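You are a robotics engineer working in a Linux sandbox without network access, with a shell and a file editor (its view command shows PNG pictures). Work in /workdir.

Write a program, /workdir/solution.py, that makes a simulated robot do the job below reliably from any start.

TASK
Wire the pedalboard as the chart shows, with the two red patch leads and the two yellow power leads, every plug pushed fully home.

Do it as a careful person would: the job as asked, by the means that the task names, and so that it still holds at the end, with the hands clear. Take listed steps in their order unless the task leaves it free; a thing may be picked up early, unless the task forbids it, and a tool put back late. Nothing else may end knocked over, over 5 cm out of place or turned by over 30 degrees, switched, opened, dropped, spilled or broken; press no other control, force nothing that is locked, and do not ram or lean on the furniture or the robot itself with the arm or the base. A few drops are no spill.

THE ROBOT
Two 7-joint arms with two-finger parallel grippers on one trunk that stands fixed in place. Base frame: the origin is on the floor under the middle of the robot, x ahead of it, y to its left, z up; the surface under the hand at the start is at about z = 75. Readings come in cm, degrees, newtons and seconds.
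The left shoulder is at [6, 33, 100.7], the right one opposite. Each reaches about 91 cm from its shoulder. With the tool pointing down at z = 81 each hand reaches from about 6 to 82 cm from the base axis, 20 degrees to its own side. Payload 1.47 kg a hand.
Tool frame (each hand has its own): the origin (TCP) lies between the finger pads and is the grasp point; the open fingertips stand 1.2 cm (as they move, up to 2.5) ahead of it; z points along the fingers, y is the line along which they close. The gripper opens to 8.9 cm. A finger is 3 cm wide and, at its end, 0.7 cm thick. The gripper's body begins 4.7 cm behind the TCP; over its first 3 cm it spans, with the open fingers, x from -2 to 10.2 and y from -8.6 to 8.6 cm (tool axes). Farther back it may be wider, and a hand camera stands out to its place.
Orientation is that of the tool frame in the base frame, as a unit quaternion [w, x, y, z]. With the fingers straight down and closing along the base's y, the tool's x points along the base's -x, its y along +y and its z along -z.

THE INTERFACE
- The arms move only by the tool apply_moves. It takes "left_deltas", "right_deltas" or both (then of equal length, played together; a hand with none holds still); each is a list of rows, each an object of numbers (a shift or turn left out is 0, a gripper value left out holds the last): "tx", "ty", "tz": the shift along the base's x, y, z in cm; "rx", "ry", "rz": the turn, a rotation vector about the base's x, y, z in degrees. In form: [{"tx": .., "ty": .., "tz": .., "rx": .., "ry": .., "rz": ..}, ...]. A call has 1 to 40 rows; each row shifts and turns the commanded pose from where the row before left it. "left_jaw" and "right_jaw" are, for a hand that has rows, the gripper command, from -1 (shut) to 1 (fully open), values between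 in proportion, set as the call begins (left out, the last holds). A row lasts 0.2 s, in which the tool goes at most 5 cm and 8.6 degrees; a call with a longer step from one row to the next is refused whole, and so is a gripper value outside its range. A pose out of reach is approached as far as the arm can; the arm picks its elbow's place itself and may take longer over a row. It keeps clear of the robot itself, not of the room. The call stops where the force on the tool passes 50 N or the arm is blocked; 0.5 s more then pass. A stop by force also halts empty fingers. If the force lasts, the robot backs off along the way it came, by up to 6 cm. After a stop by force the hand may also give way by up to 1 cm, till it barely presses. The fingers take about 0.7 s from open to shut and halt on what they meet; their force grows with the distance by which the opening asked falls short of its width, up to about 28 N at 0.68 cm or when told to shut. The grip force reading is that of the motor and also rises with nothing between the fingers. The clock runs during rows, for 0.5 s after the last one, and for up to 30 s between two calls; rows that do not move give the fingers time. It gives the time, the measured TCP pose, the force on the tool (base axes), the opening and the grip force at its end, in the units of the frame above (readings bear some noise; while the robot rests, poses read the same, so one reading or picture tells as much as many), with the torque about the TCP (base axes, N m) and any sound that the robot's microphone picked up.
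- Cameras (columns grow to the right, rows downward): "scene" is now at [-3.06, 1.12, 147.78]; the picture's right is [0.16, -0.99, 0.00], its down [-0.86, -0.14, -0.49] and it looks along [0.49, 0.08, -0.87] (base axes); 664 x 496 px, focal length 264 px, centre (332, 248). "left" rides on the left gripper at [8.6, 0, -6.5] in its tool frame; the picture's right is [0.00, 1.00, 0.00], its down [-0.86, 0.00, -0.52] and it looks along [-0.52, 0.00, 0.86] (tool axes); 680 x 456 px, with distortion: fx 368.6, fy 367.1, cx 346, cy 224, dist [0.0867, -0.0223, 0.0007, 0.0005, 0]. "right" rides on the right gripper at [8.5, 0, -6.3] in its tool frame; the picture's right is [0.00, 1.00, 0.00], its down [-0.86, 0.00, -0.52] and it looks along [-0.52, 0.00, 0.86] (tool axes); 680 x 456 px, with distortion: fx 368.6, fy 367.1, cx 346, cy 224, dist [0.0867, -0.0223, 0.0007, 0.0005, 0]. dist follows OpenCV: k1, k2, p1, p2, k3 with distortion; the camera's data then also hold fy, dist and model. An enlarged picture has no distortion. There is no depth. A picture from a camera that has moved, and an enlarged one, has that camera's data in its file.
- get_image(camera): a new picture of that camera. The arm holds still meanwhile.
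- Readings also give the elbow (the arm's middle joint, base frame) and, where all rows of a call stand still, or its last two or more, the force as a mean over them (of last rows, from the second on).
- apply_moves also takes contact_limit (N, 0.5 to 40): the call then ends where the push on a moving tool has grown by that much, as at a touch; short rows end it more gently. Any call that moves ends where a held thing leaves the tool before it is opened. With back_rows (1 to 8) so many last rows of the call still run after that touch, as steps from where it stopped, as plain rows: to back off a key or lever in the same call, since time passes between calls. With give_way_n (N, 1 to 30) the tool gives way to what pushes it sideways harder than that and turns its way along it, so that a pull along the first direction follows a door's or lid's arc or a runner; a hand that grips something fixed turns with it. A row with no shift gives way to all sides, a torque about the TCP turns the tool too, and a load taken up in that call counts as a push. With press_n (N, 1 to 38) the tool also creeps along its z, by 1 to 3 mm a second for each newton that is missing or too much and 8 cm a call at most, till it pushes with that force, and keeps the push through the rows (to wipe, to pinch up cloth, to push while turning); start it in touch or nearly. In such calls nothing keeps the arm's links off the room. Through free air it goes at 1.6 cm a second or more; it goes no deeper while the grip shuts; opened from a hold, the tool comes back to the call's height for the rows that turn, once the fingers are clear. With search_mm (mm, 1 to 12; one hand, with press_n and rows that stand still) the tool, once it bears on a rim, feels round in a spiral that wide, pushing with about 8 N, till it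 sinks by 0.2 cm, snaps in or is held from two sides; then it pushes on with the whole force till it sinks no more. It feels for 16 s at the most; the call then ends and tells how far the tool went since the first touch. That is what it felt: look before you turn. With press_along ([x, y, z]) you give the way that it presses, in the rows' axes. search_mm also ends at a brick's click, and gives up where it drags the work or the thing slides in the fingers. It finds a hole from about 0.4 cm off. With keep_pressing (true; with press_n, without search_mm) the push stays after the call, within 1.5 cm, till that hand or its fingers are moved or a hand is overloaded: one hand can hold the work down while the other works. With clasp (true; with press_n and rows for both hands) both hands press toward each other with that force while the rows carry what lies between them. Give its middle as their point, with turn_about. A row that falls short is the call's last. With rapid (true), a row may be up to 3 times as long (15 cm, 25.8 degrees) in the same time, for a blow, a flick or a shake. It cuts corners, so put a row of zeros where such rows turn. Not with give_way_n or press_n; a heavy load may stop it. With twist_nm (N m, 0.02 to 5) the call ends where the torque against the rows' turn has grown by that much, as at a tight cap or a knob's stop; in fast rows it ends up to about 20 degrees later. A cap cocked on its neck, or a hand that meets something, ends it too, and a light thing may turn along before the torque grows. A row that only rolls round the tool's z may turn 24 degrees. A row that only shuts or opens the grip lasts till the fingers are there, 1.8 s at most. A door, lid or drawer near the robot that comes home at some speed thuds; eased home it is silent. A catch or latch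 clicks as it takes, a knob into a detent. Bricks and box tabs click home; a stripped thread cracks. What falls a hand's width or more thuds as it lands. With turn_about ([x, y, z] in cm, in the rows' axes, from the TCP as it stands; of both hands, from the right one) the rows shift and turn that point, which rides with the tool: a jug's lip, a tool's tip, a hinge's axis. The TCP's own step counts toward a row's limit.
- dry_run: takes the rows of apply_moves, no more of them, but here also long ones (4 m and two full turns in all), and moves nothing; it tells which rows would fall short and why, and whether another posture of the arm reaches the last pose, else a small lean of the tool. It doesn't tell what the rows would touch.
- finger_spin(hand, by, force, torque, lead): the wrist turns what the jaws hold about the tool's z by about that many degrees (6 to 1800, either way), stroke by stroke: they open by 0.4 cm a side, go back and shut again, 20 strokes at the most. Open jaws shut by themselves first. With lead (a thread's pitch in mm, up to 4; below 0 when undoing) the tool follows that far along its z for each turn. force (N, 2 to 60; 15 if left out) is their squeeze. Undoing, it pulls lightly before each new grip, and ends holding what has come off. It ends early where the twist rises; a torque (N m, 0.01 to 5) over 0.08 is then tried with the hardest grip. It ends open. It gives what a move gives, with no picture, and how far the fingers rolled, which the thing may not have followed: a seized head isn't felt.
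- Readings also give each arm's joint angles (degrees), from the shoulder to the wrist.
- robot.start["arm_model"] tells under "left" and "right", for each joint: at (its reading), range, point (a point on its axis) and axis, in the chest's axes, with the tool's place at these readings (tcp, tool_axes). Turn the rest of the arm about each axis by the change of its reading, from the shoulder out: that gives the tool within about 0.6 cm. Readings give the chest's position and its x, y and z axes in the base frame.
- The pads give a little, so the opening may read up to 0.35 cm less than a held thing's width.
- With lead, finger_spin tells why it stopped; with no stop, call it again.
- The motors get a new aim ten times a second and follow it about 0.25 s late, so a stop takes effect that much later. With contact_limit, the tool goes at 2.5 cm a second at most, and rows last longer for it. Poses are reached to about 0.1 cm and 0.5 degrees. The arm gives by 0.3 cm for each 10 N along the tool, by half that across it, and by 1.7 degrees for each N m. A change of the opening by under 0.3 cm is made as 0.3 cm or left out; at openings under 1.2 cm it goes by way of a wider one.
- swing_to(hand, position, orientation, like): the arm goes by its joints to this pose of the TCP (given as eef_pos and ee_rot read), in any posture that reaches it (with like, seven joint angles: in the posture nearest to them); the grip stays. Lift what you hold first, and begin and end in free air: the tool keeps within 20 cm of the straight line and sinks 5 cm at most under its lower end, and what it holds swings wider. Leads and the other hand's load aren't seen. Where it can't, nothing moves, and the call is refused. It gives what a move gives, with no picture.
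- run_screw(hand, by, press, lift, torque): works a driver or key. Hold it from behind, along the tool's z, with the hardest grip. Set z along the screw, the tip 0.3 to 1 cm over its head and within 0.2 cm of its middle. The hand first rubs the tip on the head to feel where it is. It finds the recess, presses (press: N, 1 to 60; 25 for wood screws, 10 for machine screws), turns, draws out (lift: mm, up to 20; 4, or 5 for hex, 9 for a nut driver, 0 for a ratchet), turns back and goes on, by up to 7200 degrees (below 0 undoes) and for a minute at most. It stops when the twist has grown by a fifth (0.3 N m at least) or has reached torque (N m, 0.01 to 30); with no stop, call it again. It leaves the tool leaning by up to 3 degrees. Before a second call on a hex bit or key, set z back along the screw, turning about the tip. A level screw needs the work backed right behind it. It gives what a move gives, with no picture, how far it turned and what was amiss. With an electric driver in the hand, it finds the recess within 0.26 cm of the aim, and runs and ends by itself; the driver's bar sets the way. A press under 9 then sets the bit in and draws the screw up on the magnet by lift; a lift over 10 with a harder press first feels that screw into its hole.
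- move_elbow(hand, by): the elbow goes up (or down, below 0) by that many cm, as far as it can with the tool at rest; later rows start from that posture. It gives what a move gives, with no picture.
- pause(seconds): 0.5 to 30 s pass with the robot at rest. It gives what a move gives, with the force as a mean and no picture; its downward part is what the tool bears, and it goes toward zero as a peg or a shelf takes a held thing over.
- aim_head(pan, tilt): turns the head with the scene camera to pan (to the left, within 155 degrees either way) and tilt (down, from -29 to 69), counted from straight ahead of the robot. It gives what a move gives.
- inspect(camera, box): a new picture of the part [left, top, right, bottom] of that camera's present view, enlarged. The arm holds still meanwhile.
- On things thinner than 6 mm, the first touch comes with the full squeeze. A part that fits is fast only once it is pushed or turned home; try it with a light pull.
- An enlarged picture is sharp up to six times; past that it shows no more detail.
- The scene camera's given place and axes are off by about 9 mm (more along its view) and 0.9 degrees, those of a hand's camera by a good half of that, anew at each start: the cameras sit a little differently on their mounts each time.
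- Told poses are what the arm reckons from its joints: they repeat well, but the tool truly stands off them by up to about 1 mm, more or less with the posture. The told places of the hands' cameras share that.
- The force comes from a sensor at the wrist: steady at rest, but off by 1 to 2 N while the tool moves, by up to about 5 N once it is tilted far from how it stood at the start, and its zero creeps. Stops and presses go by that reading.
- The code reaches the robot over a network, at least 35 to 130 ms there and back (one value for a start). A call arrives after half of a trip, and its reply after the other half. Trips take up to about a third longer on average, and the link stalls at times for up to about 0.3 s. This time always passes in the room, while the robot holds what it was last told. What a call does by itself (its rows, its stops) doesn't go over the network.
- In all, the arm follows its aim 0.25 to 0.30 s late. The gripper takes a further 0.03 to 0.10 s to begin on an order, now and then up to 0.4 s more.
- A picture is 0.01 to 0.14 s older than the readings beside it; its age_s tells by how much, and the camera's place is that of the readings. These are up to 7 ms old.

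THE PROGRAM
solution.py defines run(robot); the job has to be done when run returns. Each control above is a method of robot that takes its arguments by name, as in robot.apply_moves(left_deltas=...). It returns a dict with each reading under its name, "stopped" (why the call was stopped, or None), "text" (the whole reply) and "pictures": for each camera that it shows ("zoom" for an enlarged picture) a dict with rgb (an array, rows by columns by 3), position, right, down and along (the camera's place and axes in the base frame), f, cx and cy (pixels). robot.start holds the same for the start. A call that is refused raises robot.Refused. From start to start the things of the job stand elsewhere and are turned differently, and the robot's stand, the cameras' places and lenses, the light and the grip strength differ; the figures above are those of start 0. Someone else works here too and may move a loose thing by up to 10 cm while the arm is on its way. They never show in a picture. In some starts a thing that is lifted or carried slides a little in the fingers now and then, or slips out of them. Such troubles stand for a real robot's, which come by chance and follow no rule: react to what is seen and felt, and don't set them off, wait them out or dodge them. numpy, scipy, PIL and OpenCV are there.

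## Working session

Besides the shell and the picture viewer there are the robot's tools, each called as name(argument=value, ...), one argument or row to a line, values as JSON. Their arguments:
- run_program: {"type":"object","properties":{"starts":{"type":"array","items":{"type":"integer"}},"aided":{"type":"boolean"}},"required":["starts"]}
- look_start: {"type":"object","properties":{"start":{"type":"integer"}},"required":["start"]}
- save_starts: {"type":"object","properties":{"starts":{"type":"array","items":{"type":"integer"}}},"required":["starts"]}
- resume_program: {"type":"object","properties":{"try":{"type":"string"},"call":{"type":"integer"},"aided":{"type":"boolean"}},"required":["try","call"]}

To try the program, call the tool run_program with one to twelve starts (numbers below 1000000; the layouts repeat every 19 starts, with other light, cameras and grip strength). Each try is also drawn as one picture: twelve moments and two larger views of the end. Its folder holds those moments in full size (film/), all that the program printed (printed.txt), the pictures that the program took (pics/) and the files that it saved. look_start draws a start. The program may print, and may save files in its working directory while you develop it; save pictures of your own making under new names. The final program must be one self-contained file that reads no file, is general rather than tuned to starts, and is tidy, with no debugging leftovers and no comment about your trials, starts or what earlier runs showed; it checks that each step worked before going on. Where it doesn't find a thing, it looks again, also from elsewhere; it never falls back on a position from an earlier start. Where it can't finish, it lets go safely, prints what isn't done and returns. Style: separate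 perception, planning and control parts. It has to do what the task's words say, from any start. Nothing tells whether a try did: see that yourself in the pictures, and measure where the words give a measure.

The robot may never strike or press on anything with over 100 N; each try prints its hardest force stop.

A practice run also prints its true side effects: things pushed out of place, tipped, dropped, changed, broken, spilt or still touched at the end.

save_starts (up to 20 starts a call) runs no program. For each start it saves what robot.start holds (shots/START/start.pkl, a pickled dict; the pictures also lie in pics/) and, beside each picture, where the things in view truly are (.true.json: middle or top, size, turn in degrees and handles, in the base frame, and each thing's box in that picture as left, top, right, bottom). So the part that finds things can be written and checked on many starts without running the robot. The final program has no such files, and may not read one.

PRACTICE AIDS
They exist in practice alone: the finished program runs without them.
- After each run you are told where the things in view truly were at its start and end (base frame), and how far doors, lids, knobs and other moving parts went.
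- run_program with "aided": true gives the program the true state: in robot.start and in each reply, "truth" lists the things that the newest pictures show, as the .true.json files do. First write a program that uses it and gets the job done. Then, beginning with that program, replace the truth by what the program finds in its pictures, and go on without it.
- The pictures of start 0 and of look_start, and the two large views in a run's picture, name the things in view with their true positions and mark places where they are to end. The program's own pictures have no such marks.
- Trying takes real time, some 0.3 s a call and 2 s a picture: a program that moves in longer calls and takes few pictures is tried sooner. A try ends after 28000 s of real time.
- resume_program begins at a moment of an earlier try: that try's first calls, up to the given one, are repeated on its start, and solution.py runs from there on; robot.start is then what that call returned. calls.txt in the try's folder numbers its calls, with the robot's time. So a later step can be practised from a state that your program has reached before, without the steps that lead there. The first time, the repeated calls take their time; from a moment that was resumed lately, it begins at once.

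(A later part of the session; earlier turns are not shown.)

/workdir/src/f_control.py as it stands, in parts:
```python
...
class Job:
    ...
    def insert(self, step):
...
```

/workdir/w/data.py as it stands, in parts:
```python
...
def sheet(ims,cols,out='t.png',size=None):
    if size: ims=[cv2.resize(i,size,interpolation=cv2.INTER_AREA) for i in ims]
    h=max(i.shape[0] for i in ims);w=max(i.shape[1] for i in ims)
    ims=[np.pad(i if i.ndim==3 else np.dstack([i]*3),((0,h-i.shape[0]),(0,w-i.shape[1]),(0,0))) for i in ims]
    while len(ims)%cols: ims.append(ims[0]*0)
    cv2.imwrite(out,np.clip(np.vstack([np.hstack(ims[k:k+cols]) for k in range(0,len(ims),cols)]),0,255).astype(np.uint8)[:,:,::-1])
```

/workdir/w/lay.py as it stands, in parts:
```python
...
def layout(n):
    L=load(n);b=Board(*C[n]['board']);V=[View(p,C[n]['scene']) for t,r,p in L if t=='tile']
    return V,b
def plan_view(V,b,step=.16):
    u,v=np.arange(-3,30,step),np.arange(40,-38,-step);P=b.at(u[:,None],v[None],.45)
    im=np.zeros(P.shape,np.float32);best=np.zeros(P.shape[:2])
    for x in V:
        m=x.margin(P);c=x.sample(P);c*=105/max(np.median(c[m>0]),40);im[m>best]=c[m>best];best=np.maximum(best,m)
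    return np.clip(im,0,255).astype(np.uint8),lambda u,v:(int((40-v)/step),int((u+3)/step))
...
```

```bash
cd /workdir && cat src/f_control.py w/debug.py; cat w/lg.sh w/lay.py w/p1.py w/h3.py w/tile.py
```

```text
# ======================================================================================
# Control: the arms, the cameras and the steps of the job
# ======================================================================================

class Trouble(Exception):
    """A step didn't go as planned; the job goes on from a fresh look at the table."""


class Arms:
    """Moves the two hands and keeps their last readings."""

    def __init__(self, robot):
        self.robot = robot
        self.reading = robot.start

    def pose(self, hand):
        w, x, y, z = self.reading[f"{hand}_ee_rot"]
        turn = Rotation.from_quat([x, y, z, w]) * Rotation.from_euler("x", 180, degrees=True)
        yaw, lean, tilt = turn.as_euler("ZXY", degrees=True)
        middle = -40 * SIDE[hand]
        return Pose(np.array(self.reading[f"{hand}_eef_pos"], float),
                    middle + wrap(yaw - middle), -tilt, lean)

    def force(self, hand):
        return np.array(self.reading[f"{hand}_contact_force"], float)

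    def width(self, hand):
        return self.reading[f"{hand}_gripper_width"]

    def rows(self, hand, poses, shift, turn):
        """Rows from where the hand is through the poses, each within `shift` and `turn`."""
        def numbers(pose):
            return np.r_[pose.position, pose.yaw, pose.tilt, pose.lean]

        rows, last = [], self.pose(hand)
        for goal in poses:
            start, change = numbers(last), numbers(goal) - numbers(last)
            count = int(max(np.linalg.norm(change[:3]) / shift, abs(change[3:]).sum() / turn)) + 1
            for k in range(1, count + 1):
                values = start + change * k / count
                pose = Pose(values[:3], *values[3:])
                spin = Rotation.from_matrix(pose.axes @ last.axes.T).as_rotvec(degrees=True)
                rows.append(self.row(pose.position - last.position, spin))
                last = pose
        return rows

    @staticmethod
    def row(shift=(0, 0, 0), spin=(0, 0, 0)):
        return dict(zip(("tx", "ty", "tz", "rx", "ry", "rz"), map(float, np.r_[shift, spin])))

    def search(self, hand, direction):
        """Feel round for a hole with the tip of what the hand holds."""
        self.reading = self.robot.apply_moves(**{f"{hand}_deltas": [self.row()] * 2}, press_n=9,
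                                              search_mm=8, press_along=[float(c) for c in direction])

    def play(self, hand, rows, width=None, **options):
        """Run rows; a stop on the way is trouble."""
        if width is not None:
            options[f"{hand}_jaw"] = float(np.clip(2 * width / 8.9 - 1, -1, 1))
        for first in range(0, len(rows), 40):
            self.reading = self.robot.apply_moves(**{f"{hand}_deltas": rows[first:first + 40]},
                                                  **options)
            if self.reading["stopped"]:
                raise Trouble(f"{hand} hand: {self.reading['stopped']}")

    def move(self, hand, *poses, speed=20.0, **options):
        self.play(hand, self.rows(hand, poses, speed / 5, 8.0) + [self.row()], **options)

    def settle(self, hand, pose, **options):
        """Go to a pose and work off what the arm falls short of it."""
        for _ in range(4):
            self.move(hand, pose, speed=10.0, **options)
            now = self.pose(hand)
            if np.linalg.norm(now.position - pose.position) < 0.07 and abs(now.yaw - pose.yaw) < 0.7:
                return
        if np.linalg.norm(now.position - pose.position) > 0.3:
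            raise Trouble(f"{hand} hand doesn't reach its place")

    def set_fingers(self, hand, width):
        self.play(hand, [self.row()] * 3, width=width)

    def reaches(self, hand, poses):
        rows = self.rows(hand, poses, 14.0, 40.0)
        try:
            return "every row is in reach" in self.robot.dry_run(**{f"{hand}_deltas": rows})["text"]
        except self.robot.Refused:
            return False

    def park(self, hand):
        """Take an empty hand up and out of the head's view."""
        now = self.pose(hand)
        self.move(hand, now.at_height(max(now.position[2], TABLE_Z + 18)), PARKED[hand])


class Eyes:
    """Takes the pictures and keeps what they have shown of the board and the cameras' mounts."""

    def __init__(self, arms):
        self.arms, self.robot = arms, arms.robot
        self.mounts = {camera: np.zeros(6) for camera in HANDS + ("scene",)}
        self.head = self.board = None

    def look(self, camera):
        picture = self.robot.get_image(camera=camera)["pictures"][camera]
        view = View(picture, self.mounts[camera])
        if camera == "scene":
            self.head = view
        return view

    def zoom(self, camera, box):
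        return View(self.robot.inspect(camera=camera, box=box)["pictures"]["zoom"],
                    self.mounts[camera])

    def zoom_on(self, u_range, v_range, h_range):
        corners = self.board.at(*np.meshgrid(u_range, v_range, h_range))
        return self.zoom("scene", self.head.box(corners))

    def seek_board(self):
        """Find the board roughly, turning the head where it isn't in view."""
        for aim in (None, None, (0, 55), (25, 55), (-25, 55), (0, 42), (0, 66)):
            if aim:
                self.arms.reading = self.robot.aim_head(pan=aim[0], tilt=aim[1])
            self.board = find_board(self.look("scene"))
            if self.board:
                return
        raise Trouble("the pedalboard isn't in view")

    def front_pictures(self):
        return [self.zoom_on((-7, 9), v_range, (4, 8)).picture for v_range in ((-28, 4), (-4, 28))]

    def read_chart(self):
        for u_range, v_range in (((-36, -20), (-30, 30)), ((-46, -12), (-42, 42))):
            links = read_chart(self.zoom_on(u_range, v_range, (2, 27)).rgb)
            if links:
                return links
        raise Trouble("the chart can't be read")

    def calibrate(self):
        """Measure the board with both hands' cameras, and all three mounts against it."""
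        no_mount, hand_play = np.zeros(6), (0.6, 0.6, 1.0, 0.6, 0.6, 0.6)
        before = self.front_pictures()
        board = fit_sockets(before, self.board, no_mount, (3, 3, 0, 3), (0, 0, 1.5, 0, 0, 1),
                            (7, 0.6)).board
        pictures, fits = {}, {}
        for hand in HANDS:
            pictures[hand] = []
            for number in range(6):
                self.arms.move(hand, calibration_pose(board, hand, number))
                pictures[hand].append(self.look(hand).picture)
                if number == 0:
                    board = fit_sockets(pictures[hand], board, no_mount, (3, 3, 0, 3), no_mount,
                                        (7,)).board
            self.arms.park(hand)
            fits[hand] = fit_sockets(pictures[hand], board, no_mount, (3, 3, 0.5, 3), hand_play,
                                     (4, 0.5))
        left, right = fits["left"].board, fits["right"].board
        if min(fit.support for fit in fits.values()) < 18 or left.moved_from(right) > 0.7:
            raise Trouble("the hands' cameras don't agree on the sockets")
        board = Board(*np.mean([[b.x, b.y, b.table, b.yaw] for b in (left, right)], axis=0))
        scene = fit_sockets(before + self.front_pictures(), board, no_mount, np.zeros(4),
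                            (0.6, 0.6, 1.2, 0.9, 0.9, 0.9), (7, 0.5))
        if scene.support < 16:
            raise Trouble("the board has moved while it was measured")
        for hand in HANDS:
            self.mounts[hand] = fit_sockets(pictures[hand], board, fits[hand].mount,
                                            (0.02, 0.02, 0.02, 0.05), hand_play, (0.6,)).mount
        self.board, self.mounts["scene"] = board, scene.mount
        self.look("scene")

    def track_board(self, views, slacks=(0.6,)):
        """Bring the board's pose up to date; False where too few sockets show near their places."""
        fit = fit_sockets([view.picture for view in views], self.board, self.mounts["scene"],
                          (0.3, 0.3, 0, 0.5), np.zeros(6), slacks)
        if fit.support >= 2 and fit.board.moved_from(self.board) > 0.06:
            self.board = fit.board
        return fit.support >= 2

    def survey(self, known):
        def tiles():
            return [self.zoom_on((-1, 30), (v - 15, v + 15), (0, 6)) for v in (0, 24, -24)]

        views = tiles()
        if not self.track_board(views):
            table = self.board.table
            self.seek_board()
            self.board = replace(self.board, table=table)
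            views = tiles()
            if not self.track_board(views, (1.0, 0.6)) and not self.track_board(views, (4, 0.6)):
                raise Trouble("the sockets aren't in view")
        return survey_table(views, self.board, known)

    def held_plug(self, hand, expected, socket):
        pose, watcher = self.arms.pose(hand), OTHER[hand]
        plug = pose.place(expected)
        around = np.array([plug.at(plug.kind.barrel + plug.kind.shaft + 0.8), plug.at(-2.0)])
        own = self.zoom(hand, self.lens(hand).box(around))
        around = np.r_[around, self.board.socket(socket) + np.array([[1.0], [-1.0]]) * (UP + self.board.inward)]
        side = self.zoom(watcher, self.lens(watcher).box(around))
        _held2(self, hand, own, side, pose, expected, socket)
        return expected, 1.0

    def lens(self, hand):
        """The geometry of a hand's camera where it stands now."""
        pose = self.arms.pose(hand)
        right, down, along = np.array([[0, 1, 0], [-0.855, 0, -0.519], [-0.519, 0, 0.855]]) @ pose.axes.T
        return View(dict(self.arms.robot.start["pictures"][hand], right=right, down=down, along=along,
                         position=pose.position + pose.axes @ CAMERA), self.mounts[hand])


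class Job:
    """Surveys the table, picks the next step and carries it out, till the wiring is done."""

    def __init__(self, robot):
        self.arms = Arms(robot)
        self.eyes = Eyes(self.arms)
        self.links = None
        self.known = []
        self.failures = []

    def prepare(self):
        for hand in HANDS:
            self.arms.park(hand)
        self.eyes.seek_board()
        self.links = self.eyes.read_chart()
        self.eyes.calibrate()

    def take(self, step):
        """Look closely at a plug, shut the fingers on it, and give its pose in the tool's frame."""
        arms, board, grasp = self.arms, self.eyes.board, step.grasp
        hand = grasp.hand
        arms.move(hand, hover_over(grasp.pose), width=grasp.opening)
        plug = close_look(self.eyes.look(hand), board, step.plug)
        if plug is None:
            raise Trouble("the plug isn't where it was seen")
        turn = wrap(2 * (yaw_of(plug.axis) - grasp.pose.yaw)) / 2
        pose = grasp_pose(board, grip_point(plug), grasp.pose.yaw + turn)
        self.come_down(hand, pose)
        held = plug_in_hand(plug, arms.pose(hand))
        arms.set_fingers(hand, 0.0)
        if abs(arms.width(hand) - 2 * plug.kind.radius) > 0.15:
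            raise Trouble(f"the fingers shut to {arms.width(hand)} cm, not on the plug alone")
        return held

    def come_down(self, hand, pose):
        self.arms.move(hand, pose.shifted(7.5 * UP))
        self.arms.settle(hand, pose.shifted(2.0 * UP), contact_limit=8)
        self.arms.move(hand, pose.shifted(0.5 * UP), pose, speed=2.0, contact_limit=6)

    def insert(self, step):
        arms, hand, kind = self.arms, step.grasp.hand, step.plug.kind
        held = self.take(step)
        guard = {"contact_limit": 8} if step.lead.sockets else {}
        arms.move(hand, arms.pose(hand).shifted(3 * UP), speed=5.0, **guard)
        arms.move(hand, *step.way[:-2], speed=12.0, **guard)
        arms.move(hand, step.way[-2], speed=8.0, **guard)
        try:
            arms.move(OTHER[hand], watching_pose(self.eyes.board, OTHER[hand], step.socket))
        except Trouble:
            pass
        for attempt in range(3):
            seen, strength = self.eyes.held_plug(hand, held, step.socket)
            if strength > 0.2:
                held = Plug(kind, seen.neck * [1, 0, 1], unit(seen.axis * [1, 0, 1]))
            board, yaw = self.eyes.board, arms.pose(hand).yaw
            arms.settle(hand, aimed_pose(board, step.socket, held, yaw, 0.6), contact_limit=6)
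            if self.push_home(hand, held, step.socket):
                break
            arms.move(hand, aimed_pose(board, step.socket, held, yaw, STAND_OFF), speed=4.0)
        else:
            raise Trouble(f"the plug doesn't go into {step.socket}")
        arms.set_fingers(hand, 2 * kind.radius + 1.0)
        others = [plug for plug in step.lead.plugs if plug.socket]
        self.known = [lead for lead in self.known if lead is not step.lead]
        self.known.append(Lead(kind, others + [plug_in_socket(board, step.socket)], None))

    def push_home(self, hand, held, socket):
        """Feed a plug in, giving way to side loads, till it snaps home."""
        arms, board, kind = self.arms, self.eyes.board, held.kind
        arms.play(hand, [arms.row()] * 2)
        zero, inward = arms.force(hand), board.inward
        home, searched = False, False
        for _ in range(45):
            load = arms.force(hand) - zero
            push = -load @ inward
            side = load + push * inward
            depth = (arms.pose(hand).place(held).tip - board.socket(socket)) @ inward
            if "snap" in arms.reading["text"]:
                home = True
                break
            if push > 22 or depth > kind.shaft + 0.5:
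                break
            if push > 7 and depth < 0.3:
                if searched:
                    break
                searched = True
                arms.search(hand, inward)
                continue
            feed = 0.15 if push > 12 or (push > 3 and depth < 0.4) else 0.3
            arms.play(hand, [arms.row(feed * inward + 0.04 * side)])
        arms.play(hand, [arms.row(0.04 * (arms.force(hand) - zero))])
        return home

    def tow(self, step):
        arms, hand = self.arms, step.grasp.hand
        arms.move(hand, hover_over(step.grasp.pose), width=step.grasp.opening)
        self.come_down(hand, step.grasp.pose)
        arms.set_fingers(hand, 0.0)
        if not 0.1 < arms.width(hand) < 0.6:
            raise Trouble(f"the fingers shut to {arms.width(hand)} cm, not on the cable alone")
        arms.move(hand, step.grasp.pose.shifted(1.8 * UP), step.goal.shifted(1.8 * UP),
                  step.goal.shifted(0.6 * UP), contact_limit=7)
        arms.set_fingers(hand, step.grasp.opening)

    def let_go(self, hand):
        """Open the fingers where they are, first lowering what they hold, and park the hand."""
        arms = self.arms
        if 0.1 < arms.width(hand) < 1.55:
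            now = arms.pose(hand)
            board = self.eyes.board
            u, v, h = board.local(now.position)
            if h > 4:
                spot = grasp_pose(board, board.at(max(u, 14.0), v), now.yaw)
                try:
                    arms.move(hand, spot.at_height(now.position[2]), spot.shifted(0.8 * UP),
                              contact_limit=6)
                except Trouble:
                    pass
            arms.set_fingers(hand, arms.width(hand) + 1.2)
        arms.park(hand)

    def work(self):
        self.prepare()
        for _ in range(24):
            survey = self.eyes.survey(self.known)
            self.known = survey.leads
            if not open_links(survey, self.links):
                return
            step = next((step for step in next_steps(survey, self.links, self.failures)
                         if self.arms.reaches(step.grasp.hand, step.poses)), None)
            if step is None:
                print("no step")
                return
            try:
                self.insert(step) if isinstance(step, Insertion) else self.tow(step)
            except Trouble as trouble:
                self.failures.append((step.grasp.hand, step.grasp.pose))
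            self.let_go(step.grasp.hand)
            if isinstance(step, Insertion):
                self.arms.park(OTHER[step.grasp.hand])


def run(robot):
    Job(robot).work()


# ---------------- practice-only logging ----------------
import pickle as _pk, time as _time
np.set_printoptions(precision=2, suppress=True, linewidth=220)
_log = open("log.txt", "w"); _S = {"n": 0, "h": 0, "t0": _time.time()}
def L(*a): print(*a, file=_log, flush=True)
def _enc(p):
    p = dict(p); p["rgb"] = cv2.imencode(".png", p["rgb"])[1]; return p
def _wrap(owner, name, after=None, before=None):
    f = getattr(owner, name) if owner else globals()[name]
    def g(*a, **k):
        if before: before(*a, **k)
        r = f(*a, **k)
        if after: after(r, *a, **k)
        return r
    setattr(owner, name, g) if owner else globals().__setitem__(name, g)
def _loc(p): return _S["job"].eyes.board.local(p)
def _pl(p): return p.socket or "(%.1f,%.1f,%d)" % (*_loc(p.neck)[:2], wrap(yaw_of(p.axis) - _S["job"].eyes.board.yaw))
def _survey(s, views, board, known):
    _S["n"] += 1; _S["survey"] = s
    t = s.table; im = np.zeros(t.points.shape, np.float32); best = np.zeros(t.points.shape[:2])
    for v in views:
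        m = v.margin(t.points); c = v.sample(t.points); c *= 95 / max(np.median(c[m > 0]), 60); im[m > best] = c[m > best]; best = np.maximum(best, m)
    im = np.ascontiguousarray(np.clip(im, 0, 255).astype(np.uint8)[:, ::-1])
    def px(P):
        c = t.cells(P); return np.stack([im.shape[1] - 1 - c[..., 1], c[..., 0]], -1).round().astype(np.int32)
    for k, l in enumerate(s.leads):
        col = [(0, 255, 255), (255, 255, 255), (0, 120, 255), (255, 0, 255), (0, 255, 0), (0, 0, 0)][k % 6]
        for q in px(l.cable)[::2]: cv2.circle(im, tuple(map(int, q)), 1, col, -1)
        for p in l.plugs: cv2.line(im, tuple(map(int, px(p.neck))), tuple(map(int, px(p.tip))), col, 1)
    cv2.putText(im, "%d" % _S["n"], (5, 30), 0, 1, (255, 255, 255), 2)
    cv2.imwrite("sv%02d.jpg" % _S["n"], im[:, :, ::-1])
    _pk.dump(dict(pics=[_enc(v.picture) for v in views], mount=_S["job"].eyes.mounts["scene"], board=(board.x, board.y, board.table, board.yaw),
                  known=[[(p.kind.colour, p.neck, p.axis, p.socket) for p in l.plugs] for l in known], truth=_S.get("truth")), open("sv%02d.pkl" % _S["n"], "wb"))
    L("SURVEY", _S["n"], "call", _S["calls"], "t", _S["job"].arms.reading["t"], "board %.2f %.2f %.2f" % (board.x, board.y, board.yaw), [l.kind.colour[0] + ":" + "-".join(map(_pl, l.plugs)) for l in s.leads],
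      {k: v if v is None else round(float(v), 2) for k, v in s.proud.items()})
_wrap(None, "survey_table", _survey)
def _step(self, st):
    g = st.grasp
    if isinstance(st, Insertion): L("INSERT", _pl(st.plug), "->", st.socket, g.hand, "yaw %d->%d open %.1f cost %.1f" % (g.pose.yaw, st.way[-1].yaw, g.opening, st.cost), "via", _loc(st.way[-3].position))
    else: L("TOW", g.hand, _loc(g.pose.position), "yaw %d" % g.pose.yaw, "->", _loc(st.goal.position), "cost %.1f" % st.cost)
_wrap(Job, "insert", before=_step); _wrap(Job, "tow", before=_step)
def _inhand(pose, e, T):
    T = [t for t in T or [] if t["name"].endswith("plug")]
    if not T: return None, ""
    w = pose.place(e); c = (w.tip + w.tail) / 2; best = min(T, key=lambda t: np.linalg.norm(c - t["centre"]))
    return best, "truth-prior %s tilt %s yaw %.0f" % ((np.array(best["centre"]) - c) @ pose.axes, best.get("tilt"), wrap(best["yaw"] + 90 - yaw_of(w.axis)))
def _held2(eyes, hand, own, side, pose, e, socket):
    _S["h"] += 1; best, tr = _inhand(pose, e, _S.get("truth")); b = eyes.board
    L("  held", _S["h"], tr, "w", eyes.arms.width(hand))
    _pk.dump(dict(hand=hand, pic=_enc(own.picture), side=_enc(side.picture), mounts=eyes.mounts, socket=socket, board=(b.x, b.y, b.table, b.yaw),
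                  pose=(pose.position, pose.yaw, pose.tilt, pose.lean), e=(e.kind.colour, e.neck, e.axis), truth=best), open("held%02d.pkl" % _S["h"], "wb"))
def _close(r, view, board, plug): L("  close", r and _pl(r))
_wrap(None, "close_look", _close)
def _pre_push(self, hand, held, socket): _S["push"] = (hand, held, socket, self.arms.force(hand), [])
def _post_push(r, self, hand, held, socket):
    tr = _S.pop("push")[-1]
    L("  push", r, "n", len(tr), "peak %.1f" % max(x[3] for x in tr), "end(u,v,h)", np.array(tr[-1][:3]), "|", " ".join("%.2f:%.0f/%.0f" % (-x[0], x[3], x[4]) for x in tr if x[3] > 2 or x[4] > 2))
_wrap(Job, "push_home", _post_push, _pre_push)
class _Spy:
    def __init__(s, r): s.r = r; s.start = r.start; s.Refused = r.Refused; _S["calls"] = 0
    def __getattr__(s, name):
        def call(**k):
            _S["calls"] += 1
            r = getattr(s.r, name)(**k)
            if r.get("truth") and r.get("pictures"): _S["truth"] = r["truth"]
            extra = [l for l in r["text"].split("\n") if not l.startswith(("t:", "left", "right", "chest", "head"))]
            if name == "apply_moves" and "held" in _S:
                hand, e = _S["held"]; a = _S["job"].arms; a.reading = r
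                if "push" not in _S: L("    carry", _S["calls"], _inhand(a.pose(hand), e, r.get("truth"))[1], a.width(hand))
            if name == "dry_run":
                if "every row" not in r["text"]: L("  dry:", r["text"][:200].replace("\n", " "))
            elif name == "apply_moves":
                if extra and extra != ["heard: snap"]: L("  [%d]" % _S["calls"], extra)
                if "push" in _S:
                    hand, held, socket, f0, tr = _S["push"]; a = _S["job"].arms; a.reading = r; b = _S["job"].eyes.board
                    f = a.force(hand) - f0; tip = b.local(a.pose(hand).place(held).tip) - b.local(b.socket(socket)); pu = -f @ b.inward
                    tr.append((*tip, pu, np.linalg.norm(f + pu * b.inward)))
            return r
        return call
_wrap(Job, "take", lambda r, self, st: _S.__setitem__("held", (st.grasp.hand, r)))
_wrap(Job, "let_go", before=lambda *a: _S.pop("held", None))
_wrap(Job, "__init__", lambda r, self, robot: _S.__setitem__("job", self))
_wrap(Trouble, "__init__", before=lambda self, *a: L("  TROUBLE", _S["calls"], *a))
_wrap(Eyes, "calibrate", lambda r, self: L("CAL", *self.mounts.values()))
_run = run
def run(robot):
    VARIANT[0] = int(robot.start["left_eef_pos"][0] * 100 + robot.start["right_eef_pos"][1] * 100) % 3; L("VARIANT", VARIANT)
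    _run(_Spy(robot)); L("END real %.0f s" % (_time.time() - _S["t0"]))
#!/bin/bash
# short log
for d in "$@"; do echo "=== $d"; grep -v -e '    carry' -e '^CAL' -e '  close (' $d/log.txt | sed -e 's/board [-0-9. ]*\[/[/' -e "s/'//g" -e 's/ | .*//' -e 's/; the commanded pose.*//' -e 's/ {.*//' -e 's/ via .*//' | uniq | cut -c1-${W:-170}; done
import sys,time; sys.path.insert(0,'/workdir/w')
from data import *
for f in ('a_geometry','b_board','c_chart','d_leads'): exec(open(f'/workdir/src/{f}.py').read())
C=pickle.load(open('/workdir/w/cal19.pkl','rb'))
def layout(n):
    L=load(n);b=Board(*C[n]['board']);V=[View(p,C[n]['scene']) for t,r,p in L if t=='tile']
    return V,b
def plan_view(V,b,step=.16):
    u,v=np.arange(-3,30,step),np.arange(40,-38,-step);P=b.at(u[:,None],v[None],.45)
    im=np.zeros(P.shape,np.float32);best=np.zeros(P.shape[:2])
    for x in V:
        m=x.margin(P);c=x.sample(P);c*=105/max(np.median(c[m>0]),40);im[m>best]=c[m>best];best=np.maximum(best,m)
    return np.clip(im,0,255).astype(np.uint8),lambda u,v:(int((40-v)/step),int((u+3)/step))
if __name__=='__main__':
  ims=[]
  for n in range(19):
    if n not in C: continue
    V,b=layout(n);im,px=plan_view(V,b)
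    for v0,c in ((14.8,1),(10,1),(2.4,-1),(-2.4,-1)): cv2.line(im,px(12.2,v0+c*12.3),px(10.3,v0+c*18),(0,255,255),1)
    cv2.putText(im,str(n),(5,25),0,.9,(255,255,255),2);ims.append(im)
  sheet(ims,4)
import sys,time; sys.path.insert(0,'/workdir/w')
from data import *
for f in ('a_geometry','b_board','c_chart','d_leads','e_plan'): exec(open(f'/workdir/src/{f}.py').read())
np.set_printoptions(precision=1,suppress=True,linewidth=200)
LINKS=[('fuzz OUT','chorus IN'),('chorus OUT','delay IN'),('chorus DC','supply 9V'),('delay DC','supply 12V')]
def loads(f):
    d=pickle.load(open(f,'rb'))
    for p in d['pics']: p['rgb']=cv2.imdecode(p['rgb'],1)
    b=Board(*d['board']);K={'red':JACK,'yellow':POWER}
    known=[Lead(K[l[0][0]],[Plug(K[c],n,a,s) for c,n,a,s in l],None) for l in d['known']]
    return [View(p,d['mount']) for p in d['pics']],b,known,d
def pl(b,p): return p.socket or "(%.1f,%.1f,%d)" % (*b.local(p.neck)[:2], wrap(yaw_of(p.axis) - b.yaw))
def show(b,st):
    g=st.grasp
    if isinstance(st,Insertion): return f"INS {pl(b,st.plug)}->{st.socket} {g.hand} {g.pose.yaw:.0f} c{st.cost:.1f}"
    return f"{type(st).__name__} {g.hand} {b.local(g.pose.position)[:2]} {g.pose.yaw:.0f}->{b.local(st.poses[-1].position)[:2]} {st.poses[-1].yaw:.0f} c{st.cost:.1f}"
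if __name__=='__main__':
  for f in sys.argv[1:]:
    V,b,known,d=loads(f);t0=time.time();s=survey_table(V,b,known);t1=time.time()
    st=list(itertools.islice(next_steps(s,LINKS,[]),3))
    print(f[-22:],[l.kind.colour[0]+':'+'-'.join(pl(b,p) for p in l.plugs) for l in s.leads],'%.1f %.1f'%(t1-t0,time.time()-t1))
    print('    ',' | '.join(show(b,x) for x in st))
from h2 import *
ims=[];R={JACK:[],POWER:[]}
rng=np.random.default_rng(1)
for f in sorted(glob.glob(sys.argv[1])):
    own,v,pose,e,b,d=loadh(f)
    found=find_sockets(v,b,0.5);nm=d['socket']
    off=found[nm]-v.project(b.socket(nm)) if nm in found else np.zeros(2)
    t0=time.time();p,s=held_plug(v,off,pose,e);dt=time.time()-t0
    sh=rng.uniform(-1,1,3)*[.8,.5,10]
    e2=Plug(e.kind,e.neck+sh[[0,0,1]]*[1,0,1],Rotation.from_euler('y',sh[2],degrees=True).apply(e.axis))
    p2,s2=held_plug(v,off,pose,e2)
    w=pose.place(p);T=d['truth']
    if T: err=(np.array(T['centre'])-(w.tip+w.tail)/2)@pose.axes*np.sign(e.axis[0]);dp=np.degrees(np.arcsin(w.axis[2]))-(T['tilt']-90)
    else: err,dp=np.zeros(3),0
    row=[s,*err,dp,np.linalg.norm(p2.tip-p.tip)];R[e.kind].append(row)
    if nm not in found or s<.55 or abs(err).max()>.25 or abs(dp)>2.5 or row[-1]>.1:
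        print(f[-22:],nm,nm in found,'s %.2f'%s,err,'dp %.1f'%dp,'again %.2f %.2f'%(row[-1],s2),'dtip',p.tip-e.tip)
        im=np.clip(255*(v.rgb/255.)**.7,0,255).astype(np.uint8)
        for x in v.project(plug_outline(e.kind,w.neck[None],w.axis[None],v.position)[0])+off: cv2.circle(im,tuple(int(round(c)) for c in x),2,(0,255,0),-1)
        ims.append(im)
for k in R: print(k.colour,len(R[k]),'mean',np.mean(R[k],0),'sd',np.std(R[k],0),'min',np.min(R[k],0),dt)
if ims: sheet(ims[:9],3,size=(600,402))
import sys, cv2, numpy as np
# usage: tile.py out cols scale files...
out,cols,sc=sys.argv[1],int(sys.argv[2]),float(sys.argv[3])
ims=[]
for f in sys.argv[4:]:
    im=cv2.imread(f)
    im=cv2.resize(im,None,fx=sc,fy=sc,interpolation=cv2.INTER_AREA if sc<1 else cv2.INTER_CUBIC)
    cv2.putText(im,'/'.join(f.split('/')[-3::2]),(3,12),0,0.4,(0,255,255),1)
    ims.append(im)
H=max(i.shape[0] for i in ims);W=max(i.shape[1] for i in ims)
rows=(len(ims)+cols-1)//cols
o=np.zeros((rows*H,cols*W,3),np.uint8)
for k,i in enumerate(ims): o[k//cols*H:k//cols*H+i.shape[0],k%cols*W:k%cols*W+i.shape[1]]=i
cv2.imwrite(out,o)
```

```bash
cd /workdir && cat w/data.py && python3 - <<'E'
import sys; sys.path.insert(0,'/workdir/w')
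from lay import *
ims=[]
for n in range(19):
    V,b=layout(n);im,px=plan_view(V,b,.16)
    cv2.putText(im,str(n),(5,25),0,.9,(255,255,255),2);ims.append(im)
sheet(ims,4)
E
```

```text
import pickle,glob,cv2,numpy as np
def load(n):
    f=glob.glob(f'/workdir/runs/01[012]_start{n+19}/data.pkl')[0]
    L=pickle.load(open(f,'rb'))
    for t,r,p in L: p['rgb']=cv2.imdecode(p['rgb'],1)
    return L
def sheet(ims,cols,out='t.png',size=None):
    if size: ims=[cv2.resize(i,size,interpolation=cv2.INTER_AREA) for i in ims]
    h=max(i.shape[0] for i in ims);w=max(i.shape[1] for i in ims)
    ims=[np.pad(i if i.ndim==3 else np.dstack([i]*3),((0,h-i.shape[0]),(0,w-i.shape[1]),(0,0))) for i in ims]
    while len(ims)%cols: ims.append(ims[0]*0)
    cv2.imwrite(out,np.clip(np.vstack([np.hstack(ims[k:k+cols]) for k in range(0,len(ims),cols)]),0,255).astype(np.uint8)[:,:,::-1])
```

View /workdir/w/t.png

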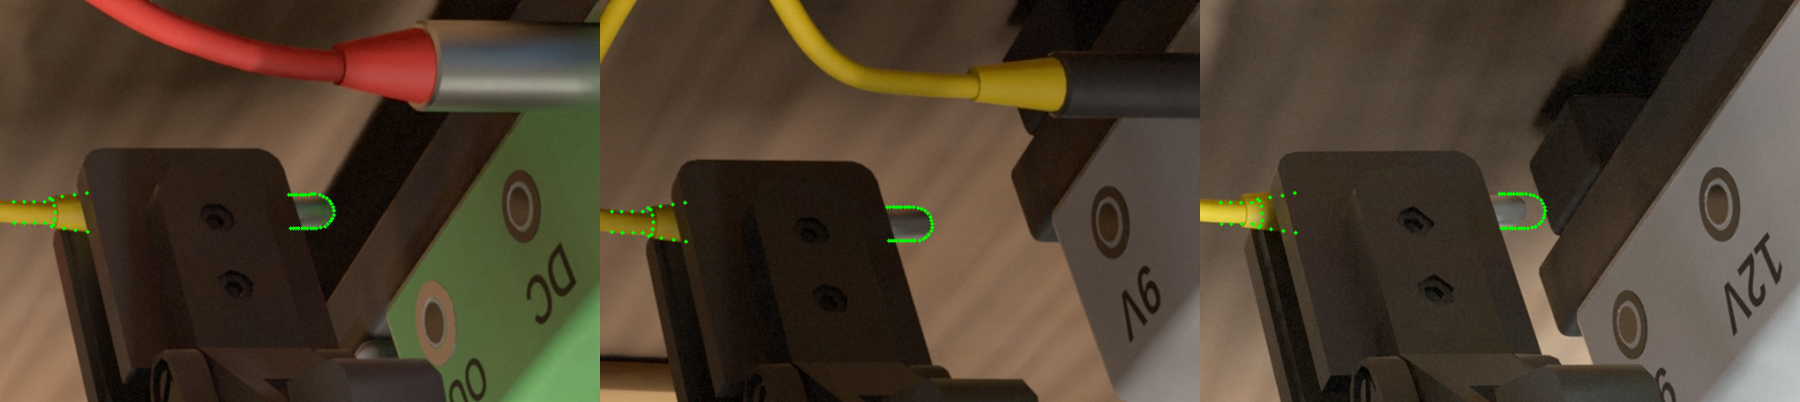

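View /workdir/start0/pics/000_scene.png

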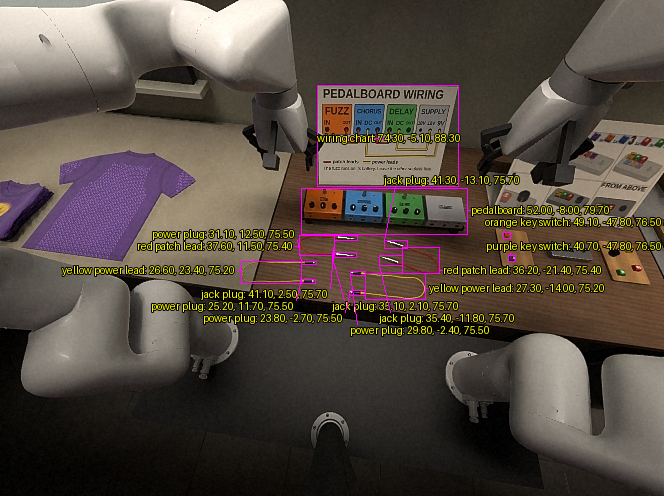

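```bash
cd /workdir && mv t.png w/lay.png && sed -i "s#out='t.png'#out='/workdir/w/t.png'#" w/data.py
```

```text
(no output)
```

View /workdir/w/lay.png

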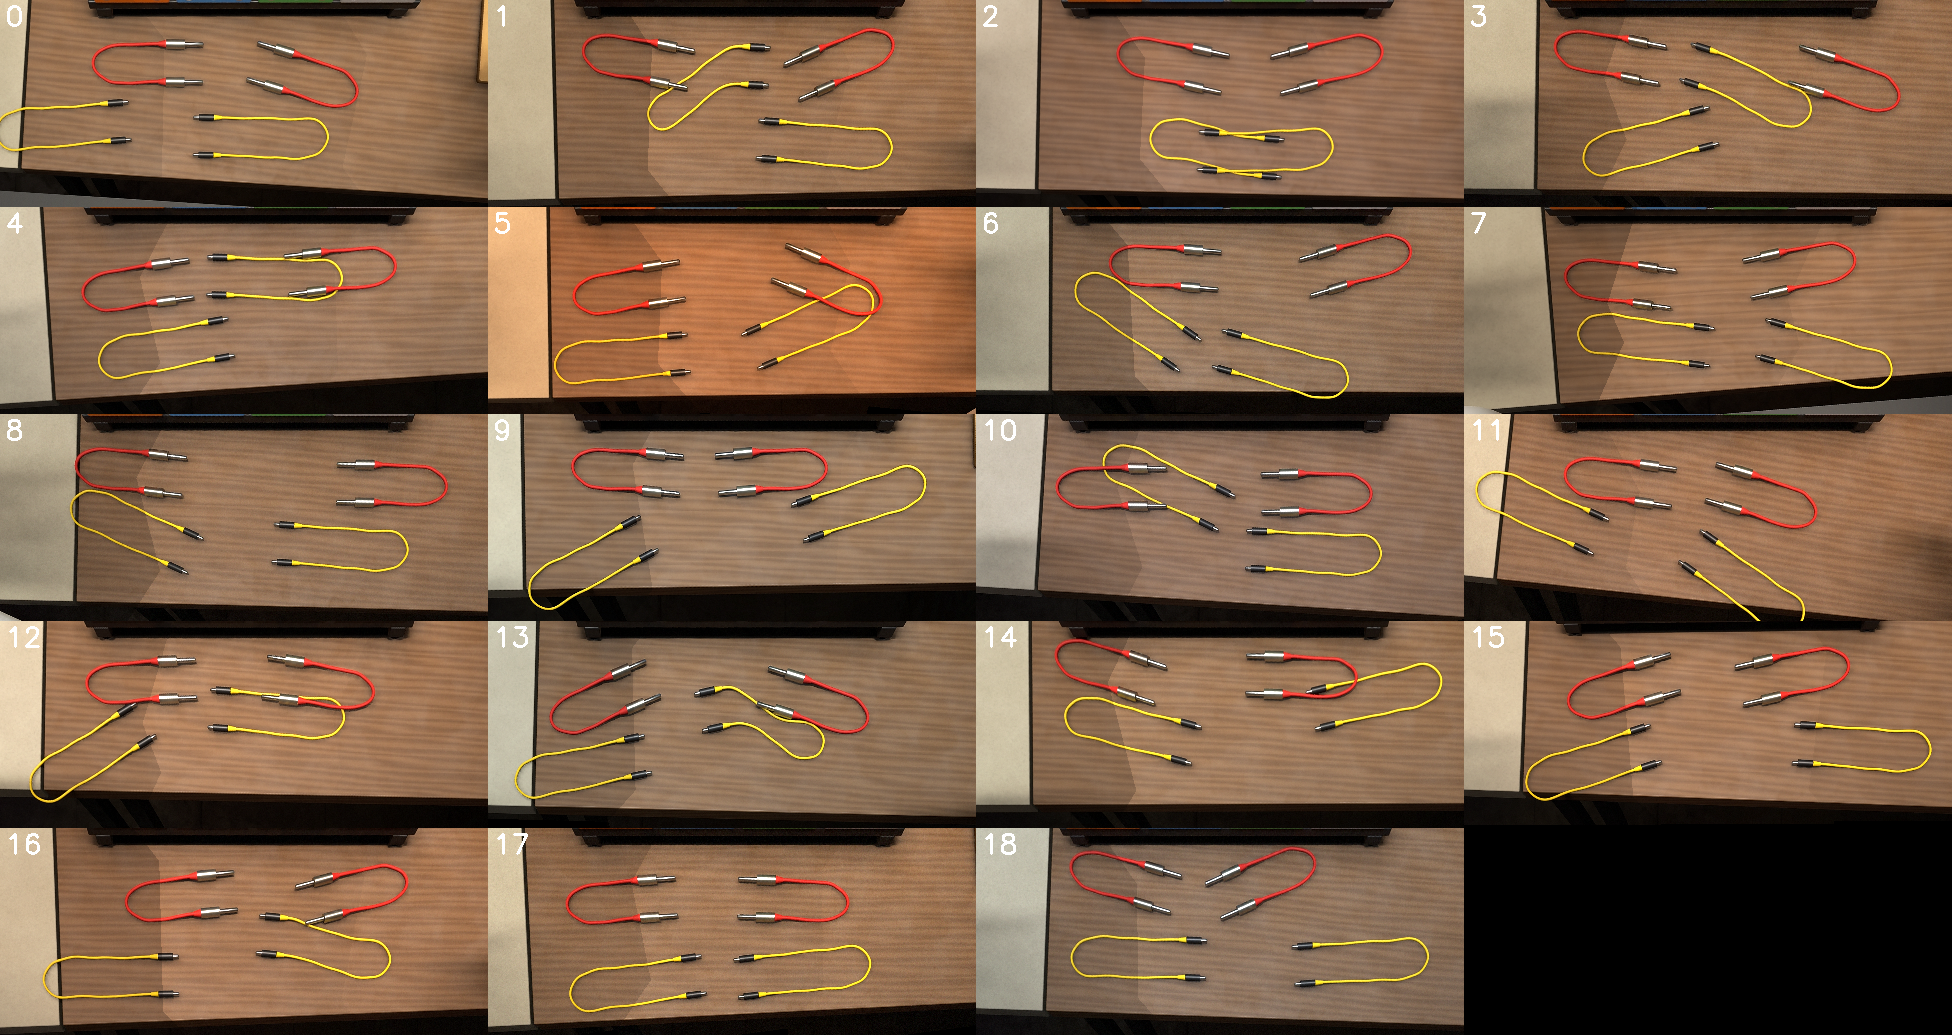

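```bash
cd /workdir && W=150 w/lg.sh runs/015_start57 runs/015_start64 runs/015_start68 | grep -v -e held -e push; python3 w/tile.py w/t.png 5 0.38 $(ls runs/015_start57/sv*.jpg | tail -5) $(ls runs/015_start64/sv*.jpg | tail -5) $(ls runs/015_start68/sv*.jpg | tail -5)
```

```text
=== runs/015_start57
VARIANT [2]
SURVEY 1 call 38 t 69.7 [r:(10.2,13.6,-91)-(4.1,13.5,-92), r:(11.4,-5.0,75)-(5.6,-6.8,74), y:(15.7,5.8,92)-(21.7,5.9,92), y:(19.5,22.4,-88)-(13.5,22.8
INSERT (11.4,-5.0,75) -> delay IN left yaw 78->3 open 2.8 cost 2.4
SURVEY 2 call 78 t 130.7 [r:delay IN-(9.9,1.7,102), r:(10.2,13.5,-91)-(4.1,13.5,-92), y:(15.7,5.8,91)-(21.7,5.9,92), y:(19.5,22.4,-88)-(13.5,22.8,-89)
INSERT (9.9,1.7,102) -> chorus OUT right yaw 106->3 open 2.8 cost 0.1
SURVEY 3 call 116 t 187.3 [r:chorus OUT-delay IN, r:(10.2,13.6,-91)-(4.2,13.5,-91), y:(15.7,5.8,91)-(21.7,5.9,92), y:(13.5,22.8,-89)-(19.5,22.4,-88)]
INSERT (10.2,13.6,-91) -> fuzz OUT right yaw -87->3 open 2.8 cost 2.5
SURVEY 4 call 156 t 243.2 [r:fuzz OUT-(9.0,11.1,-97), r:chorus OUT-delay IN, y:(15.7,5.8,91)-(21.7,5.9,92), y:(19.5,22.4,-88)-(13.5,22.8,-88)]
INSERT (9.0,11.1,-97) -> chorus IN left yaw -94->3 open 2.8 cost 0.1
SURVEY 5 call 193 t 298.8 [r:fuzz OUT-chorus IN, r:chorus OUT-delay IN, y:(15.7,5.8,91)-(21.7,5.9,92), y:(19.5,22.4,-88)-(13.5,22.8,-89)]
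INSERT (21.7,5.9,92) -> delay DC right yaw 96->3 open 2.4 cost 1.3
SURVEY 6 call 225 t 345.8 [r:fuzz OUT-chorus IN, r:chorus OUT-delay IN, y:delay DC-(15.2,5.7,101), y:(19.5,22.4,-88)-(13.5,22.8,-89)]
INSERT (15.2,5.7,101) -> supply 12V right yaw 105->3 open 2.4 cost 1.7
  [231] ["stopped in row 7 (right hand): the force on the tool changed by as much as was asked
  TROUBLE 231 right hand: stopped in row 7 (right hand): the force on the tool changed by as much as was asked
SURVEY 7 call 236 t 366.8 [r:fuzz OUT-chorus IN, r:chorus OUT-delay IN, y:delay DC-(15.2,5.7,102), y:(19.5,22.4,-88)-(13.5,22.8,-89)]
INSERT (15.2,5.7,102) -> supply 12V right yaw 105->3 open 2.4 cost 1.7
  [243] ["stopped in row 7 (right hand): the force on the tool changed by as much as was asked
  TROUBLE 243 right hand: stopped in row 7 (right hand): the force on the tool changed by as much as was asked
SURVEY 8 call 248 t 388.7 [r:fuzz OUT-chorus IN, r:chorus OUT-delay IN, y:delay DC-(15.2,5.7,101), y:(13.5,22.8,-89)-(19.5,22.4,-88)]
INSERT (15.2,5.7,101) -> supply 12V left yaw 105->3 open 2.4 cost 6.3
SURVEY 9 call 279 t 441.6 [r:fuzz OUT-chorus IN, r:chorus OUT-delay IN, y:delay DC-supply 12V, y:(19.5,22.4,-88)-(13.6,22.9,-93)]
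INSERT (13.6,22.9,-93) -> chorus DC left yaw -90->3 open 2.4 cost 3.0
  [288] ["stopped in row 7 (left hand): the force on the tool changed by as much as was asked
  TROUBLE 288 left hand: stopped in row 7 (left hand): the force on the tool changed by as much as was asked
SURVEY 10 call 293 t 463.5 [r:fuzz OUT-chorus IN, r:chorus OUT-delay IN, y:delay DC-supply 12V, y:(13.5,22.9,-88)-(19.5,22.4,-88)]
INSERT (13.5,22.9,-88) -> chorus DC right yaw -84->3 open 2.4 cost 3.2
SURVEY 11 call 326 t 510.0 [r:fuzz OUT-chorus IN, r:chorus OUT-delay IN, y:chorus DC-(8.3,17.4,68), y:delay DC-supply 12V]
INSERT (8.3,17.4,68) -> supply 9V right yaw 72->3 open 2.4 cost 4.2
SURVEY 12 call 359 t 576.9 [r:fuzz OUT-chorus IN, r:chorus OUT-delay IN, y:chorus DC-supply 9V, y:delay DC-supply 12V]
END real 635 s
=== runs/015_start64
VARIANT [0]
SURVEY 1 call 38 t 68.3 [r:(10.2,-11.6,104)-(4.4,-10.4,104), r:(6.4,12.1,-100)-(12.3,13.0,-100), y:(21.9,4.1,-99)-(16.0,3.3,-99), y:(21.6,-9.6,76)-(15
INSERT (10.2,-11.6,104) -> delay IN right yaw 100->-4 open 2.8 cost 0.6
SURVEY 2 call 75 t 126.2 [r:delay IN-(11.7,-15.0,-70), r:(6.4,12.1,-100)-(12.3,13.0,-100), y:(21.9,4.1,-99)-(16.0,3.3,-99), y:(21.6,-9.6,76)-(15.8,-11
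INSERT (11.7,-15.0,-70) -> chorus OUT left yaw -75->-4 open 2.8 cost 1.2
SURVEY 3 call 114 t 186.9 [r:chorus OUT-delay IN, r:(6.4,12.1,-100)-(12.3,13.0,-99), y:(21.9,4.1,-99)-(16.0,3.3,-99), y:(21.6,-9.6,76)-(15.8,-11.3,76)
INSERT (6.4,12.1,-100) -> fuzz OUT left yaw -104->-4 open 2.8 cost 2.4
  [121] ["stopped in row 6 (left hand): the force on the tool changed by as much as was asked
  TROUBLE 121 left hand: stopped in row 6 (left hand): the force on the tool changed by as much as was asked
SURVEY 4 call 126 t 208.0 [r:chorus OUT-delay IN, r:(6.4,12.1,-100)-(12.3,13.0,-99), y:(21.9,4.1,-99)-(16.0,3.3,-99), y:(15.8,-11.3,76)-(21.6,-9.6,76)
INSERT (12.3,13.0,-99) -> fuzz OUT left yaw -104->-4 open 2.2 cost 3.0
SURVEY 5 call 166 t 265.9 [r:fuzz OUT-(11.0,26.0,59), r:chorus OUT-delay IN, y:(16.0,3.3,-99)-(21.9,4.1,-99), y:(15.8,-11.3,76)-(21.6,-9.6,76)]
INSERT (11.0,26.0,59) -> chorus IN left yaw 54->-4 open 2.8 cost 1.1
SURVEY 6 call 202 t 321.0 [r:fuzz OUT-chorus IN, r:chorus OUT-delay IN, y:(15.8,-11.3,76)-(21.6,-9.6,75), y:(19.2,4.0,-109)-(20.8,4.2,-98)]
INSERT (21.6,-9.6,75) -> delay DC right yaw 71->-4 open 2.4 cost 1.1
SURVEY 7 call 234 t 364.1 [r:fuzz OUT-chorus IN, r:chorus OUT-delay IN, y:delay DC-(8.7,-11.8,-15), y:(19.2,4.0,-108)-(20.8,4.2,-98)]
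INSERT (8.7,-11.8,-15) -> supply 12V right yaw 160->175 open 2.4 cost 4.4
SURVEY 8 call 265 t 418.4 [r:fuzz OUT-chorus IN, r:chorus OUT-delay IN, y:delay DC-supply 12V, y:(19.3,4.0,-109)-(20.9,4.2,-99)]
TOW right [20.4   9.98  2.62] yaw 88 -> [23.45 10.83  2.62] cost 3.3
SURVEY 9 call 277 t 446.0 [r:fuzz OUT-chorus IN, r:chorus OUT-delay IN, y:delay DC-supply 12V, y:(24.7,5.4,-93)-(20.2,4.6,-99)]
INSERT (24.7,5.4,-93) -> supply 9V right yaw -98->-4 open 2.4 cost 3.0
SURVEY 10 call 309 t 491.7 [r:fuzz OUT-chorus IN, r:chorus OUT-delay IN, y:delay DC-supply 12V, y:supply 9V-(16.0,-29.0,-125)]
INSERT (16.0,-29.0,-125) -> chorus DC left yaw -130->-4 open 2.4 cost 2.4
SURVEY 11 call 339 t 553.5 [r:fuzz OUT-chorus IN, r:chorus OUT-delay IN, y:chorus DC-supply 9V, y:delay DC-supply 12V]
END real 644 s
=== runs/015_start68
VARIANT [1]
SURVEY 1 call 38 t 69.3 [r:(11.0,12.7,-99)-(5.0,11.9,-101), r:(12.5,-4.2,75)-(6.6,-6.0,74), y:(12.5,19.9,-116)-(18.0,22.5,-117), y:(22.3,3.1,58)-(17.4
INSERT (11.0,12.7,-99) -> fuzz OUT left yaw -93->6 open 2.8 cost 0.3
SURVEY 2 call 75 t 127.8 [r:fuzz OUT-(12.0,26.2,67), r:(12.5,-4.2,74)-(6.7,-6.0,74), y:(18.0,22.5,-117)-(12.6,20.0,-115), y:(22.3,3.1,58)-(17.4,-0.3,5
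TOW left [13.1  23.33  2.62] yaw -106 -> [13.5   6.48  2.62] cost 5.8
SURVEY 3 call 88 t 160.5 [r:fuzz OUT-(11.4,21.3,38), r:(12.5,-4.2,74)-(6.7,-5.9,74), y:(22.3,3.1,59)-(17.4,-0.4,58), y:(16.0,22.5,-130)-(17.7,22.8,-11
INSERT (11.4,21.3,38) -> chorus IN left yaw 44->6 open 2.8 cost 1.8
  [94] ["stopped in row 5 (left hand): the force on the tool changed by as much as was asked
  TROUBLE 94 left hand: stopped in row 5 (left hand): the force on the tool changed by as much as was asked
SURVEY 4 call 99 t 177.0 [r:fuzz OUT-(9.5,20.2,23), r:(12.5,-4.2,75)-(6.6,-5.9,75), y:(13.3,23.1,-105)-(20.3,30.5,-173), y:(22.3,3.1,58)-(17.4,-0.3,57
INSERT (9.5,20.2,23) -> chorus IN left yaw -149->-173 open 2.8 cost 4.3
SURVEY 5 call 145 t 245.2 [r:fuzz OUT-chorus IN, r:(12.6,-4.2,74)-(6.7,-6.0,74), y:(13.4,23.1,-106)-(20.4,30.5,-174), y:(22.4,3.0,58)-(17.5,-0.4,57)]
INSERT (12.6,-4.2,74) -> delay IN right yaw 80->6 open 2.8 cost 0.3
SURVEY 6 call 183 t 305.6 [r:fuzz OUT-chorus IN, r:delay IN-(12.1,-14.8,-71), y:(22.4,3.1,58)-(17.5,-0.4,57), y:(13.4,23.1,-106)-(20.4,30.5,-174)]
INSERT (12.1,-14.8,-71) -> chorus OUT right yaw -65->6 open 2.8 cost 1.2
SURVEY 7 call 222 t 365.4 [r:fuzz OUT-chorus IN, r:chorus OUT-delay IN, y:(22.4,3.1,58)-(17.5,-0.4,57), y:(13.4,23.1,-105)-(20.4,30.5,-174)]
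INSERT (22.4,3.1,58) -> delay DC right yaw 64->6 open 2.4 cost 1.3
SURVEY 8 call 255 t 412.4 [r:fuzz OUT-chorus IN, r:chorus OUT-delay IN, y:delay DC-(14.8,0.4,114), y:(13.4,23.1,-106)-(20.4,30.5,-174)]
INSERT (14.8,0.4,114) -> supply 12V right yaw 120->6 open 2.4 cost 1.4
SURVEY 9 call 287 t 472.1 [r:fuzz OUT-chorus IN, r:chorus OUT-delay IN, y:delay DC-supply 12V, y:(13.4,23.0,-105)-(20.4,30.5,-174)]
INSERT (20.4,30.5,-174) -> chorus DC left yaw -168->6 open 2.4 cost 2.8
SURVEY 10 call 318 t 520.2 [r:fuzz OUT-chorus IN, r:chorus OUT-delay IN, y:chorus DC-(12.0,15.3,90), y:delay DC-supply 12V]
INSERT (12.0,15.3,90) -> supply 9V right yaw 96->6 open 2.4 cost 2.5
SURVEY 11 call 349 t 585.1 [r:fuzz OUT-chorus IN, r:chorus OUT-delay IN, y:chorus DC-supply 9V, y:delay DC-supply 12V]
END real 712 s
```

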